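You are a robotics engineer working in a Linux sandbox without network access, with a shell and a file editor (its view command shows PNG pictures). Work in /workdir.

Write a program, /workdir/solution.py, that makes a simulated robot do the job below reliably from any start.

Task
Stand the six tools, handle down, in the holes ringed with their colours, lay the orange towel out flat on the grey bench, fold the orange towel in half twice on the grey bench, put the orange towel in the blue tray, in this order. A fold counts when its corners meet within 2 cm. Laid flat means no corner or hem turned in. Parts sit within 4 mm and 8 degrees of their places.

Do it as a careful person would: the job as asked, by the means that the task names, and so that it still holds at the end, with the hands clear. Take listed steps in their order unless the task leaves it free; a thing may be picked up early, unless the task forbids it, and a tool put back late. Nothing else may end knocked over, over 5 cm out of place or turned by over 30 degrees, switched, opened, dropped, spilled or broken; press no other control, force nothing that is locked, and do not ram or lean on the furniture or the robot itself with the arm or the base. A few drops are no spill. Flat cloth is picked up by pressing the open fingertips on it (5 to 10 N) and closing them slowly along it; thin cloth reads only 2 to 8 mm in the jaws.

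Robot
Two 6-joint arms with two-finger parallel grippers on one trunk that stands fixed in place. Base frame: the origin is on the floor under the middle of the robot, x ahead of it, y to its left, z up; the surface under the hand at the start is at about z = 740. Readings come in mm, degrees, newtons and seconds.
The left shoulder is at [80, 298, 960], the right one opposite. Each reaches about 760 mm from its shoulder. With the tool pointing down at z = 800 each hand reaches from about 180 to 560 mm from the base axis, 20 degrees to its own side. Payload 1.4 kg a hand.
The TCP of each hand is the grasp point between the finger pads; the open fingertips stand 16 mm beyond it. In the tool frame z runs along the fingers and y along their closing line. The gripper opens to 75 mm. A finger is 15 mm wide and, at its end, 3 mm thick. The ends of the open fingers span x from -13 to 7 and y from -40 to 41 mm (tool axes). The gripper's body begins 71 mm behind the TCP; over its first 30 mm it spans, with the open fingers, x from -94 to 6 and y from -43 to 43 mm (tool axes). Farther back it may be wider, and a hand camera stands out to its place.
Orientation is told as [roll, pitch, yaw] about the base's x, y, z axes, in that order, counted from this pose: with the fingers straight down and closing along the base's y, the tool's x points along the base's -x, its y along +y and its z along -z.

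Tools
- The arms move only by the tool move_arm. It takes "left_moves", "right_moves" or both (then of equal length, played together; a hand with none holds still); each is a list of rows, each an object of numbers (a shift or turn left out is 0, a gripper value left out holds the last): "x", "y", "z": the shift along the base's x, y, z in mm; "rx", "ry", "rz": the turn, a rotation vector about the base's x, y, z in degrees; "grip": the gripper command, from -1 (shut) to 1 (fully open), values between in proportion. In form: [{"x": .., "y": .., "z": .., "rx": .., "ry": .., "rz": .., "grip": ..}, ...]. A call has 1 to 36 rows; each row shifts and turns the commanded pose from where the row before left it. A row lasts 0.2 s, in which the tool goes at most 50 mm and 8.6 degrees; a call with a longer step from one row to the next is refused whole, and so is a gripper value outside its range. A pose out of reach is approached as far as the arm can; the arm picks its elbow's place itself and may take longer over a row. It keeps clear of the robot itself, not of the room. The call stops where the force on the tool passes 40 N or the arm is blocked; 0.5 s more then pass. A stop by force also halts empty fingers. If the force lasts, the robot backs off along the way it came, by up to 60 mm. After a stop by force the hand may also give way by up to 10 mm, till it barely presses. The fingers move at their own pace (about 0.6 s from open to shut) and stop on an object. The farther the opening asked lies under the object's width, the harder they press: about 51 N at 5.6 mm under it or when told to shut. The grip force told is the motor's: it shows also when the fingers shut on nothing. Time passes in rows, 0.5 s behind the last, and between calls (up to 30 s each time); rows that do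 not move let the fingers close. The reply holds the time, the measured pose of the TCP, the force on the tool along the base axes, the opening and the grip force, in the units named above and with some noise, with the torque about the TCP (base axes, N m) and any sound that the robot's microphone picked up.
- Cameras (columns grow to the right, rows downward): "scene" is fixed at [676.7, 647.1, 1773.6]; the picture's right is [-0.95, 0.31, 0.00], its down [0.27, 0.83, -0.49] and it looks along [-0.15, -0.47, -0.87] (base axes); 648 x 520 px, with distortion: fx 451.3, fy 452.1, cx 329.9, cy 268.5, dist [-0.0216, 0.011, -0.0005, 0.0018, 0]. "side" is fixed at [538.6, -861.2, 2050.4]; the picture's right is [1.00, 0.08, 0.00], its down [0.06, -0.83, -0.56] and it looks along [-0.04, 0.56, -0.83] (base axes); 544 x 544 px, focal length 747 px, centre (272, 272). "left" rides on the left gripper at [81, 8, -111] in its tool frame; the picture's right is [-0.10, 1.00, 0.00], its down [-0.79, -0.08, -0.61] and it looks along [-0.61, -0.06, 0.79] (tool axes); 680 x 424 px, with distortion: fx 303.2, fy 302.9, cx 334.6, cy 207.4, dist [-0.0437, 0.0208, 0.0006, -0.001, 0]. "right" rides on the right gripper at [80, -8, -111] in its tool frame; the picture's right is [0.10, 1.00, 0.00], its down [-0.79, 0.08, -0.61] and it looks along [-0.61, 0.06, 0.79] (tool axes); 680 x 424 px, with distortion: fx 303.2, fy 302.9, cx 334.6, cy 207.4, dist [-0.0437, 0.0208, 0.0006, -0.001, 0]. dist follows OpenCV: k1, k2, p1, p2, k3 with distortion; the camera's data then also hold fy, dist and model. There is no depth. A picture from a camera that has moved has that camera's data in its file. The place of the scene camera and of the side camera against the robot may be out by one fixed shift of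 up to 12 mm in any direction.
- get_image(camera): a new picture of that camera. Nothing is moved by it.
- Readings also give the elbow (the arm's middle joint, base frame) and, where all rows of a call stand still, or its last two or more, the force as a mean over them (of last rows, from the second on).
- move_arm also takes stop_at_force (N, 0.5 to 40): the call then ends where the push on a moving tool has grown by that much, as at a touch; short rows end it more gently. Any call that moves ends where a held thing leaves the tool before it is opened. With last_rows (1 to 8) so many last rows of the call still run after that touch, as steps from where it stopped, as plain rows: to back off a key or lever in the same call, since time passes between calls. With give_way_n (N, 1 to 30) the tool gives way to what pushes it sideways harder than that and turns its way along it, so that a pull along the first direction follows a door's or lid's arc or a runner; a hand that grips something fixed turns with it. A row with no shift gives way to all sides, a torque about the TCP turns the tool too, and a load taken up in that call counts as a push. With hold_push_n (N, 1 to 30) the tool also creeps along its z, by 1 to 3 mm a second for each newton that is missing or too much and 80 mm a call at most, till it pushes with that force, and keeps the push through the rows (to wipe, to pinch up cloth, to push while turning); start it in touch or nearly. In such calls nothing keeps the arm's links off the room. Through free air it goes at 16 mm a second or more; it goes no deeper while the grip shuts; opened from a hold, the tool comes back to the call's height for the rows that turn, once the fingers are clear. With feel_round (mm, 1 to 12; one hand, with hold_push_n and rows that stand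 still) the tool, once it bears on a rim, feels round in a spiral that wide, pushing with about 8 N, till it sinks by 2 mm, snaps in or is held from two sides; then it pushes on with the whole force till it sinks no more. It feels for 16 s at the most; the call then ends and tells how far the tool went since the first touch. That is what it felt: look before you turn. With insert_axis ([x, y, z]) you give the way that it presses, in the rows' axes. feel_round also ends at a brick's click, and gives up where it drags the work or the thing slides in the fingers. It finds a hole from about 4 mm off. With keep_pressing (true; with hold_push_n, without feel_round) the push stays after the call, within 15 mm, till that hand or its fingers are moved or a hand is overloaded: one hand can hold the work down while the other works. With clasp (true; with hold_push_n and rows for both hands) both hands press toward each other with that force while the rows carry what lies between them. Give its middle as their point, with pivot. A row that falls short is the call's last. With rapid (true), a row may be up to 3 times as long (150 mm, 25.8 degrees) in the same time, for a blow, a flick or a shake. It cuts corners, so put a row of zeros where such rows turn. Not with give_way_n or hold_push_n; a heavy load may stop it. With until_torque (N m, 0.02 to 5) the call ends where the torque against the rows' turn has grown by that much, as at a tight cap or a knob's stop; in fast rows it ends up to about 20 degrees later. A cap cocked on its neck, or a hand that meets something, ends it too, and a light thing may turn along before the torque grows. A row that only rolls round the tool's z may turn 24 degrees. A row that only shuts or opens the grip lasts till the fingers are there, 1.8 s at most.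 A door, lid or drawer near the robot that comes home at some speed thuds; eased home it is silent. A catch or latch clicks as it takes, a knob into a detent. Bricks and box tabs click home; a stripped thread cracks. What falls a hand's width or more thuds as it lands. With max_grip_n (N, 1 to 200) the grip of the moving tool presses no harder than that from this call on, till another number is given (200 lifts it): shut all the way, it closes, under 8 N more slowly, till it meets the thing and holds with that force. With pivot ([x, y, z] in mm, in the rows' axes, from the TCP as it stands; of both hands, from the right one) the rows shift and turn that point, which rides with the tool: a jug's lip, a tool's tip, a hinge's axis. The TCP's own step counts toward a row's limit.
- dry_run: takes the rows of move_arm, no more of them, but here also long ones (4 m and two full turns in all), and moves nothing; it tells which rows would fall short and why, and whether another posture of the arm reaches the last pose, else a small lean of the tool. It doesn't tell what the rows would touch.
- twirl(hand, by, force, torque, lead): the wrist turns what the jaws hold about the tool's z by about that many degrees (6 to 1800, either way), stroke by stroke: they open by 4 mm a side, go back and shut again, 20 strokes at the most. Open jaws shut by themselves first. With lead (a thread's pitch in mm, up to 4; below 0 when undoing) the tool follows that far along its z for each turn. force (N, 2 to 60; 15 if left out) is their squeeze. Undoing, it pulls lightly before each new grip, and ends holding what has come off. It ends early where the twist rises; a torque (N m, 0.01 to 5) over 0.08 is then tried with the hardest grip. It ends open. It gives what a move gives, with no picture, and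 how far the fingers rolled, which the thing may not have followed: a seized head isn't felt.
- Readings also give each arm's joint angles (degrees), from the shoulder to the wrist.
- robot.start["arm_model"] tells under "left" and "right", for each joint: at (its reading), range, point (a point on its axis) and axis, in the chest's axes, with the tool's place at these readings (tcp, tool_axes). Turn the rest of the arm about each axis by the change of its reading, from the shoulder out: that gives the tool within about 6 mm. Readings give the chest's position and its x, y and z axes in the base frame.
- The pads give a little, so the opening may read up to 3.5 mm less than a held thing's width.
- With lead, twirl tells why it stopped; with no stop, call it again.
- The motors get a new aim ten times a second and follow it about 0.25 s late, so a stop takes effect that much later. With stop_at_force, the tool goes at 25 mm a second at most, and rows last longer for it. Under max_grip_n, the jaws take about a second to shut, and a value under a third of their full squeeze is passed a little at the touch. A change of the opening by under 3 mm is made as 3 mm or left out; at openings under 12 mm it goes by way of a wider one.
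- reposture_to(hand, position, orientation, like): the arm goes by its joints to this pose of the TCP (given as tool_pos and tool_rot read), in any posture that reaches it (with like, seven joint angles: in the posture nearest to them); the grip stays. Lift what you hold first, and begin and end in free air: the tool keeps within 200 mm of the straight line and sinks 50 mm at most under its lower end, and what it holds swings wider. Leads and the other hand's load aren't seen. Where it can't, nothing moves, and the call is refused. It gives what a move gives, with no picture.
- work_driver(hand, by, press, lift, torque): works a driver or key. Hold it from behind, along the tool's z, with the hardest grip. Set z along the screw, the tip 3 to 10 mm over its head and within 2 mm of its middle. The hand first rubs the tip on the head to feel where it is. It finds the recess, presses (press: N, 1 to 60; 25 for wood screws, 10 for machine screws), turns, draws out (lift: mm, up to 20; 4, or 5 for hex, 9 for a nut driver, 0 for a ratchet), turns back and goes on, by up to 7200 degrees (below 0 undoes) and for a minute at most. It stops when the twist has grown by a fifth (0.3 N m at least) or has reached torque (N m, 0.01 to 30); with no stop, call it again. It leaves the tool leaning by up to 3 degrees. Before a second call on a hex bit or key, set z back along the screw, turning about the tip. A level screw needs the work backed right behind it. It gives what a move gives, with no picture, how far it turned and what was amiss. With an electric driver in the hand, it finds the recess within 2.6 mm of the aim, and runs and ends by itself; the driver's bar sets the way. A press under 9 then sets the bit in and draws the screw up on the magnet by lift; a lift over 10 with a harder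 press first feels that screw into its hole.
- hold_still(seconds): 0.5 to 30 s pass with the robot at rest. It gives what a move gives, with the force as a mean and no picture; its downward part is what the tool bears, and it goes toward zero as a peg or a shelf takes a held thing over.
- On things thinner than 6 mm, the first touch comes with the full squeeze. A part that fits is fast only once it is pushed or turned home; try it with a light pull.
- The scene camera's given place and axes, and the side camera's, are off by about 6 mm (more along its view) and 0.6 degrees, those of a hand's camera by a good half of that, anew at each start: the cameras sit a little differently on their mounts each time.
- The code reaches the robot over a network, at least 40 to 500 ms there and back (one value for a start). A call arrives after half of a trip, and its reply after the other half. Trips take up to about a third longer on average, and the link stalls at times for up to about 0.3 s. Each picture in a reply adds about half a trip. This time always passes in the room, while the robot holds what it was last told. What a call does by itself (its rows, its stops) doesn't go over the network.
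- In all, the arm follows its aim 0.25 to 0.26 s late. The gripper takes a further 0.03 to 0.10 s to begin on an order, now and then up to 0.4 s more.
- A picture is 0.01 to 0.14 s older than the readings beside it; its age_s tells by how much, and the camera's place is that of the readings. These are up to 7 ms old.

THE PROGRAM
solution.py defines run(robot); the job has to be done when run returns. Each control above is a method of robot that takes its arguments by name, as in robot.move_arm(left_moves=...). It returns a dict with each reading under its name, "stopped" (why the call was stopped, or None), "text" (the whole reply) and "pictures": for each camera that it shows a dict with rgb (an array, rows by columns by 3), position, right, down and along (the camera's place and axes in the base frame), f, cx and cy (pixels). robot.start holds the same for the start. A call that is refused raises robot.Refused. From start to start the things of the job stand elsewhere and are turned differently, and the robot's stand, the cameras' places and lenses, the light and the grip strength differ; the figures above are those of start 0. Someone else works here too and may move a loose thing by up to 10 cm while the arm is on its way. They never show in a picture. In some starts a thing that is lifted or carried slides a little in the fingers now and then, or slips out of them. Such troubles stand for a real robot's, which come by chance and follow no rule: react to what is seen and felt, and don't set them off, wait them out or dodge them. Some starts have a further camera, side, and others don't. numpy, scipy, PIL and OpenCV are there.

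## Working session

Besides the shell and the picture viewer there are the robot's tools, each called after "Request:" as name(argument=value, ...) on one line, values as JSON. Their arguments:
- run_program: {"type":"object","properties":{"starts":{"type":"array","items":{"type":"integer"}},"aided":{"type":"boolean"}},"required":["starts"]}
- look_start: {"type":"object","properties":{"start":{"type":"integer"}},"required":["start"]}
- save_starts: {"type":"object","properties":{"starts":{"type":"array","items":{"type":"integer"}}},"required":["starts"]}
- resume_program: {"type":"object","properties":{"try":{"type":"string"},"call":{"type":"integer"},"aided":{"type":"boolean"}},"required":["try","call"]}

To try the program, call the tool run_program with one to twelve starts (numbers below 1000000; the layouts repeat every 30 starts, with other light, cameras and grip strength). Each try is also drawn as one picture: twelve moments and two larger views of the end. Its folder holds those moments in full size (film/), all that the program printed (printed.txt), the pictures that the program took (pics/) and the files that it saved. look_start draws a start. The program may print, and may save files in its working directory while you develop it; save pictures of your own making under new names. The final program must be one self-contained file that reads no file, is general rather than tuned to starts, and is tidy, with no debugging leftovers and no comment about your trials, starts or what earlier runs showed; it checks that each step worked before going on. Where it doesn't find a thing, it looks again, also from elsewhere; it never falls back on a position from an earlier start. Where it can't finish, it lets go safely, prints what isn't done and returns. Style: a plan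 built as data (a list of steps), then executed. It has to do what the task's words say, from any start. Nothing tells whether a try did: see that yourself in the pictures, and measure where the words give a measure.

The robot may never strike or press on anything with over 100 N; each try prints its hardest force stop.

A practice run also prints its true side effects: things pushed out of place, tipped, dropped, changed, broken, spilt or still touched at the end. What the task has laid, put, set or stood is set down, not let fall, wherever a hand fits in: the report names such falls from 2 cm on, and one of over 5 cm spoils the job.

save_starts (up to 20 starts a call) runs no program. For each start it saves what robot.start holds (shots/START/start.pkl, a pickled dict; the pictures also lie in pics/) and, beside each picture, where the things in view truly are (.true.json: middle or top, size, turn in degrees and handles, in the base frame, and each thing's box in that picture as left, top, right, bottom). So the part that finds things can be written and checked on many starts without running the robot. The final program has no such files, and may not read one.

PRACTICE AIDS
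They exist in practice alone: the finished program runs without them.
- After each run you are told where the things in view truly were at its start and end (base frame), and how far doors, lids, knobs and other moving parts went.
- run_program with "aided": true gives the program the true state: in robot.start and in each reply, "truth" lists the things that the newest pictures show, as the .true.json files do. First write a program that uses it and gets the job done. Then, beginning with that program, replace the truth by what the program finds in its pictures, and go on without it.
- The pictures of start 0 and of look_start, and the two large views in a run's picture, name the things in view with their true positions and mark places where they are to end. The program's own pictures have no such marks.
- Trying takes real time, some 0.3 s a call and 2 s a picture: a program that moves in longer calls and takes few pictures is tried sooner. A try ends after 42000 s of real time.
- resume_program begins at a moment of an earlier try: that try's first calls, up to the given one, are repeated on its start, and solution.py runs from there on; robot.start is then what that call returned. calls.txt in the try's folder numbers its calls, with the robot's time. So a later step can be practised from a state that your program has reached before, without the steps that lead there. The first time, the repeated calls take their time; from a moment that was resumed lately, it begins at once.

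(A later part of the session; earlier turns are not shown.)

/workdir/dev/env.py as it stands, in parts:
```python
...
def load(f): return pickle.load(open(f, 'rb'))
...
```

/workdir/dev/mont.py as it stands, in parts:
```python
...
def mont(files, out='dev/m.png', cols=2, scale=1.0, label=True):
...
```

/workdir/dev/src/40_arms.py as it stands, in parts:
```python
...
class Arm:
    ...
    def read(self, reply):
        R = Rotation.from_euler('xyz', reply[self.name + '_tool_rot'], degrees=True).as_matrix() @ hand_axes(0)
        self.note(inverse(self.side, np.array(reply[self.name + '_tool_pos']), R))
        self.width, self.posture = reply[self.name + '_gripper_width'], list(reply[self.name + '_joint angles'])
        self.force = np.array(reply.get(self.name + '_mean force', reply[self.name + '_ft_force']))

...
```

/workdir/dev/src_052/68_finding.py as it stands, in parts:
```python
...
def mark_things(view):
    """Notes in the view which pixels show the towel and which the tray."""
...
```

```bash
cd /workdir/dev; sed -n 150,400p src/60_tools.py; cat > /tmp/a.py <<'E'
exec(open('/workdir/dev/env.py').read())
ims=[]
for f in ('d047_after','d048_intray'):
    for v in load('/workdir/runs/052_start19/%s.pkl'%f):
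        if v.name!='right': continue
        ims.append(v.rgb[...,::-1].copy())
        mark_things(v); im=v.rgb[...,::-1].copy(); im[v.towel]=(0,255,255); im[v.tray]=(255,255,0); im[v.free==0]//=3; ims.append(im)
mont(ims,'/workdir/dev/m.png',2,0.9)
E
python3 /tmp/a.py
```

```text
def holds_tool(arm):
    return 7 < arm.width < 16


def take_tool(scene, colour):
    """Picks up a lying tool; returns its handle in the hand's frame."""
    rig, board, arm = scene.rig, scene.board, scene.rig.left
    end, axis = handle = handle_in(board.pose, board.lying[colour])
    grasp = (plan_grasp(scene, colour, handle, (50, 56, 62, 68))
             or plan_grasp(scene, colour, (end + HANDLE_LENGTH * axis, -axis), (48, 54, 60)))
    if grasp is None:
        raise Failure('the hand cannot get at it')
    held = handle_in(undo(grasp), handle)
    hover = raised(grasp, 55)
    above = at_height(hover[0], max(hover[0][2] + 40, min(arm.pose[0][2], BENCH + 170))), hover[1]
    rig.move({arm: [above], rig.right: [rest_pose(rig.right)]}, straight=False, openings={arm: GRASP_OPENING}, rest=0)
    rig.move({arm: [hover]}, rest=3)
    view = rig.look('left')
    if abs(board.lying[colour][0] - board.in_notch(colour)[0]).max() < 8:
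        handle = handle_in(board.anchor(view) or board.pose, board.lying[colour])
    seen, share = fit_handle([view], colour, handle, rz(heading(axis)), np.array([8, 3, 0.5, 0.3, 0.3, 2.0]))
    score = handle_scores([view], colour, seen[0][None], seen[1][None])[0]
    LOG('  lying', seen[0] - handle[0], seen[1] * 57.3, share, score)
    if share < 0.6 or score < 0.35:
        raise Failure('it has moved')
    R = swing_onto(axis, seen[1]) @ grasp[1]
    grasp = seen[0] - R @ held[0], R
    rig.move({arm: [raised(grasp, 25)]}, speed=90, rest=2)
    rig.settle({arm: raised(grasp, 25)}, 2.0, weights=(1, 1, 0.4))
    rig.move({arm: [grasp]}, speed=50, rest=2)
    LOG('  settled', rig.settle({arm: grasp}, 1.3), arm.pose[0] - grasp[0])
    rig.grip([arm], [24, 16, 0], rest=2)
    end, axis = handle_in(undo(arm.pose), seen)
    del board.lying[colour]
    rig.move({arm: [raised(grasp, 25)]}, speed=60, rest=0)
    if not holds_tool(arm):
        raise Failure('it is not in the fingers')
    return end * [1, 0, 1], unit(axis * [1, 0, 1])


def lay_tool_back(scene, colour, held):
    """Lays the held tool into its notch and lets go."""
    rig, board, arm = scene.rig, scene.board, scene.rig.left
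    end, axis = handle_in(board.pose, board.in_notch(colour))
    R = hand_axes(heading(axis) + (180 if held[1][0] > 0 else 0), -GRASP_LEAN)
    R = swing_onto(R @ held[1], axis) @ R
    R = max((turn(roll * axis) @ R for roll in (0, -12, 12, -24, 24)), key=lambda R: min(arm.slack((end - R @ held[0], R)), 8))
    goal = end + 2 * UP - R @ held[0], R
    rig.move({arm: [raised(arm.pose, max(BENCH + 150 - arm.pose[0][2], 0)), raised(goal, 110)]}, straight=False, rest=0)
    for height in (25, 0):
        rig.move({arm: [raised(goal, height)]}, speed=70, rest=2)
        rig.settle({arm: raised(goal, height)}, 2.0, tries=2)
    rig.grip([arm], [18, GRASP_OPENING], rest=2)
    rig.move({arm: [raised(goal, 70)]})
    board.lying[colour] = board.in_notch(colour)


def watching_pose(scene, colour):
    """Where the right hand sees a hole from the side, past the tools that stand."""
    stand, arm = scene.stand, scene.rig.right
    target, R = stand.to_base(stand.hole(colour) + 20 * UP), hand_axes(stand.yaw + 58, 50)
    poses = [(target - distance * R @ unit([-0.43, 0, 0.9]) - R @ arm.mount()[0], R) for distance in range(300, 520, 20)]
    return next((pose for pose in poses if arm.slack(pose) > 5), rest_pose(arm))


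def upright_pose(held, end):
    """The hand's pose, in the stand's frame, that holds the tool upright with its handle's end at this place."""
    R = hand_axes(0, 90 - GRASP_LEAN)
    R = swing_onto(R @ held[1], UP) @ R
    return end - R @ held[0], R


def measure_held(scene, colour, held):
    """Looks at the held tool with both hands; returns its handle in the hand's frame, and the stand's frame if the left hand saw it."""
    rig, stand, arm = scene.rig, scene.stand, scene.rig.left
    views = [rig.look('right'), rig.look('left')]
    if not holds_tool(arm):
        raise Failure('it has slipped out of the fingers')
    DUMP('held', ([copy.deepcopy(v) for v in views], stand, held, colour, arm))
    aside = stand.anchor(views[0])
    if aside is None:
        raise Failure('the stand has moved')
    frame = stand.anchor(views[1])
    views[0].pose = chain(frame or aside, chain(undo(aside), views[0].pose))
    parts = [arm.pose[0] + part @ arm.pose[1].T for part in gripper_parts(arm.width + 2)]
    ring = stand.to_base([stand.hole(colour) + (RING_RADIUS + 1) * along(a) for a in range(0, 360, 30)])
    views[0].hide(parts + [ring])
    views[1].hide([np.vstack(parts[3:6] + parts[8:11]), ring])
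    slips = np.array([(angle, slide) for angle in range(-30, 31, 2) for slide in range(-30, 31, 2)])
    ends, axes = np.array([handle_in((arm.pose[0], arm.pose[1] @ ry(a)), (held[0] + s * held[1], held[1])) for a, s in slips]).transpose(1, 0, 2)
    scores = handle_scores(views, colour, ends, axes) - 0.002 * abs(slips).sum(1)
    k = scores.argmax()
    seen, share = fit_handle(views, colour, (ends[k], axes[k]), arm.pose[1], np.array([3, 1.5, 3, 1.5, 4, 1.5]))
    found = handle_in(undo(arm.pose), seen)
    over = handle_in(undo(frame or aside), seen)
    LOG('  measured', scores[k], share, found[0], found[1] * 57.3, 'over hole', over[0] - stand.hole(colour), over[1] * 57.3, frame is None)
    if scores[k] < 0.25:
        raise Failure('it does not sit in the fingers as it should')
    return found, frame


def aim_at_hole(scene, colour, held):
    """Looks and corrects until the handle's end is just over its hole."""
    rig, stand, arm = scene.rig, scene.stand, scene.rig.left
    aim = stand.hole(colour) + HOLE_AIM
    for attempt in range(7):
        held, seen = measure_held(scene, colour, held)
        frame = seen or stand.pose
        end, axis = handle_in(undo(frame), handle_in(arm.pose, held))
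        miss = end - aim
        near = length(axis[:2]) < 0.04 and miss[2] < 12
        if seen and near and abs(miss[0]) < 1.8 + 0.1 * attempt and abs(miss[1]) < 1.0 + 0.1 * attempt:
            break
        goal = chain(frame, upright_pose(held, aim + 6 * UP))
        fine = near and length(miss[:2]) < 5
        if not fine:
            rig.move({arm: [raised(goal, max(miss[2] - 14, 0)), goal]}, speed=50, rest=2)
        rig.settle({arm: goal}, 0.7 if fine else 1.0, held[0], (1, 1, 0.4), swing=not fine)
    return held, frame


def lower_into_hole(scene, colour, held, frame):
    """Lowers the handle to the bottom of the hole, as far as the hand has room; tells whether it went in."""
    rig, arm = scene.rig, scene.rig.left
    aim, above = scene.stand.hole(colour) + HOLE_AIM, arm.pose

    def miss():
        return handle_in(undo(frame), handle_in(arm.pose, held))[0] - aim

    def pose_at(ahead, depth):
        return above[0] + frame[1] @ [ahead - first[0], 0, -depth - first[2]], above[1]

    first = miss()
    for ahead, depth in ((0, 8), (-3, 9), (0, 13)):
        rig.move({arm: [pose_at(ahead, depth)]}, speed=25, rest=2)
        LOG('  down', depth, miss(), arm.force)
        if miss()[2] < -5.5:
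            break
    else:
        rig.move({arm: [raised(above, 3)]}, speed=40, rest=2)
        return False
    points = gripper_points(LET_GO_OPENING) @ above[1].T
    deepest = next((d for d in np.arange(HOLE_DEPTH - 1, 18, -1) if scene.clearance(pose_at(0, d)[0] + points) > 2.5), 18)
    for depth in (17, deepest):
        rig.move({arm: [pose_at(0.4, depth)]}, speed=25, rest=2)
    LOG('  down', depth, miss(), arm.force)
    return miss()[2] < -12


def put_in_hole(scene, colour, held):
    """Turns the held tool upright, sets it down in its hole, and backs away."""
    rig, stand, arm = scene.rig, scene.stand, scene.rig.left
    hole, watch = stand.hole(colour), watching_pose(scene, colour)
    rig.move({arm: [raised(arm.pose, max(BENCH + 115 - arm.pose[0][2], 0))] + [stand.placed(upright_pose(held, hole + way)) for way in ([-65, 0, 50], 25 * UP)],
              rig.right: [rig.right.pose, pose_between(rig.right.pose, watch, 0.6), watch]}, speed=120, rest=3)
    for _ in range(4):
        held, frame = aim_at_hole(scene, colour, held)
        if lower_into_hole(scene, colour, held, frame):
            break
    else:
        raise Failure('it does not go into its hole')
    rig.grip([arm], [17, LET_GO_OPENING], rest=2)
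    (p, R), back = arm.pose, -along(stand.yaw)
    rig.move({arm: [(p + 35 * back + 16 * UP, R), (p + 70 * back + 70 * UP, R)]}, speed=70, rest=1)


def stands_in_hole(scene, colour, view):
    frame = scene.stand.anchor(view)
    if frame is None:
        return False
    end, axis = handle_in(frame, scene.stand.in_hole(colour))
    axes = unit(axis + [(x, y, 0) for x in (-0.03, 0, 0.03) for y in (-0.03, 0, 0.03)])
    score = handle_scores([view], colour, np.tile(end, (len(axes), 1)), axes, HOLE_DEPTH + 4).max()
    LOG('  STANDS', colour, score, [(o['tilt'], o['foot_top_z'][0]) for n, o in _STATE['truth'].items() if n.startswith(colour + ' ') and 'tray' not in n])
    return score > 0.5


def stand_tool(scene, colour):
    """Stands one tool in its hole, looking for things anew whenever they are not as expected."""
    rig, arm = scene.rig, scene.rig.left
    held = trouble = None
    for attempt in range(6):
        try:
            if trouble:
                views = find_fixtures(scene)
                if held and not holds_tool(arm):
                    held = None
                if held and attempt >= 3:
                    held = lay_tool_back(scene, colour, held)
                if not held:
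                    rig.move({arm: [rest_pose(arm)], rig.right: [watching_pose(scene, colour)]}, straight=False, openings={arm: FULL_OPENING}, rest=3)
                    if stands_in_hole(scene, colour, rig.look('right')):
                        break
                    rig.move({rig.right: [rest_pose(rig.right)]}, straight=False)
                    find_tool(scene, colour, views)
            held = held or take_tool(scene, colour)
            if held[1][0] > 0:
                held = lay_tool_back(scene, colour, held)
                held = take_tool(scene, colour)
            put_in_hole(scene, colour, held)
            held = None
            if stands_in_hole(scene, colour, rig.look('right')):
                break
            raise Failure('it does not stand in its hole')
        except Failure as failure:
            trouble = failure
            LOG('TROUBLE', colour, failure)
    else:
        if held and holds_tool(arm):
            lay_tool_back(scene, colour, held)
        raise trouble
    scene.stand.filled.add(colour)
```

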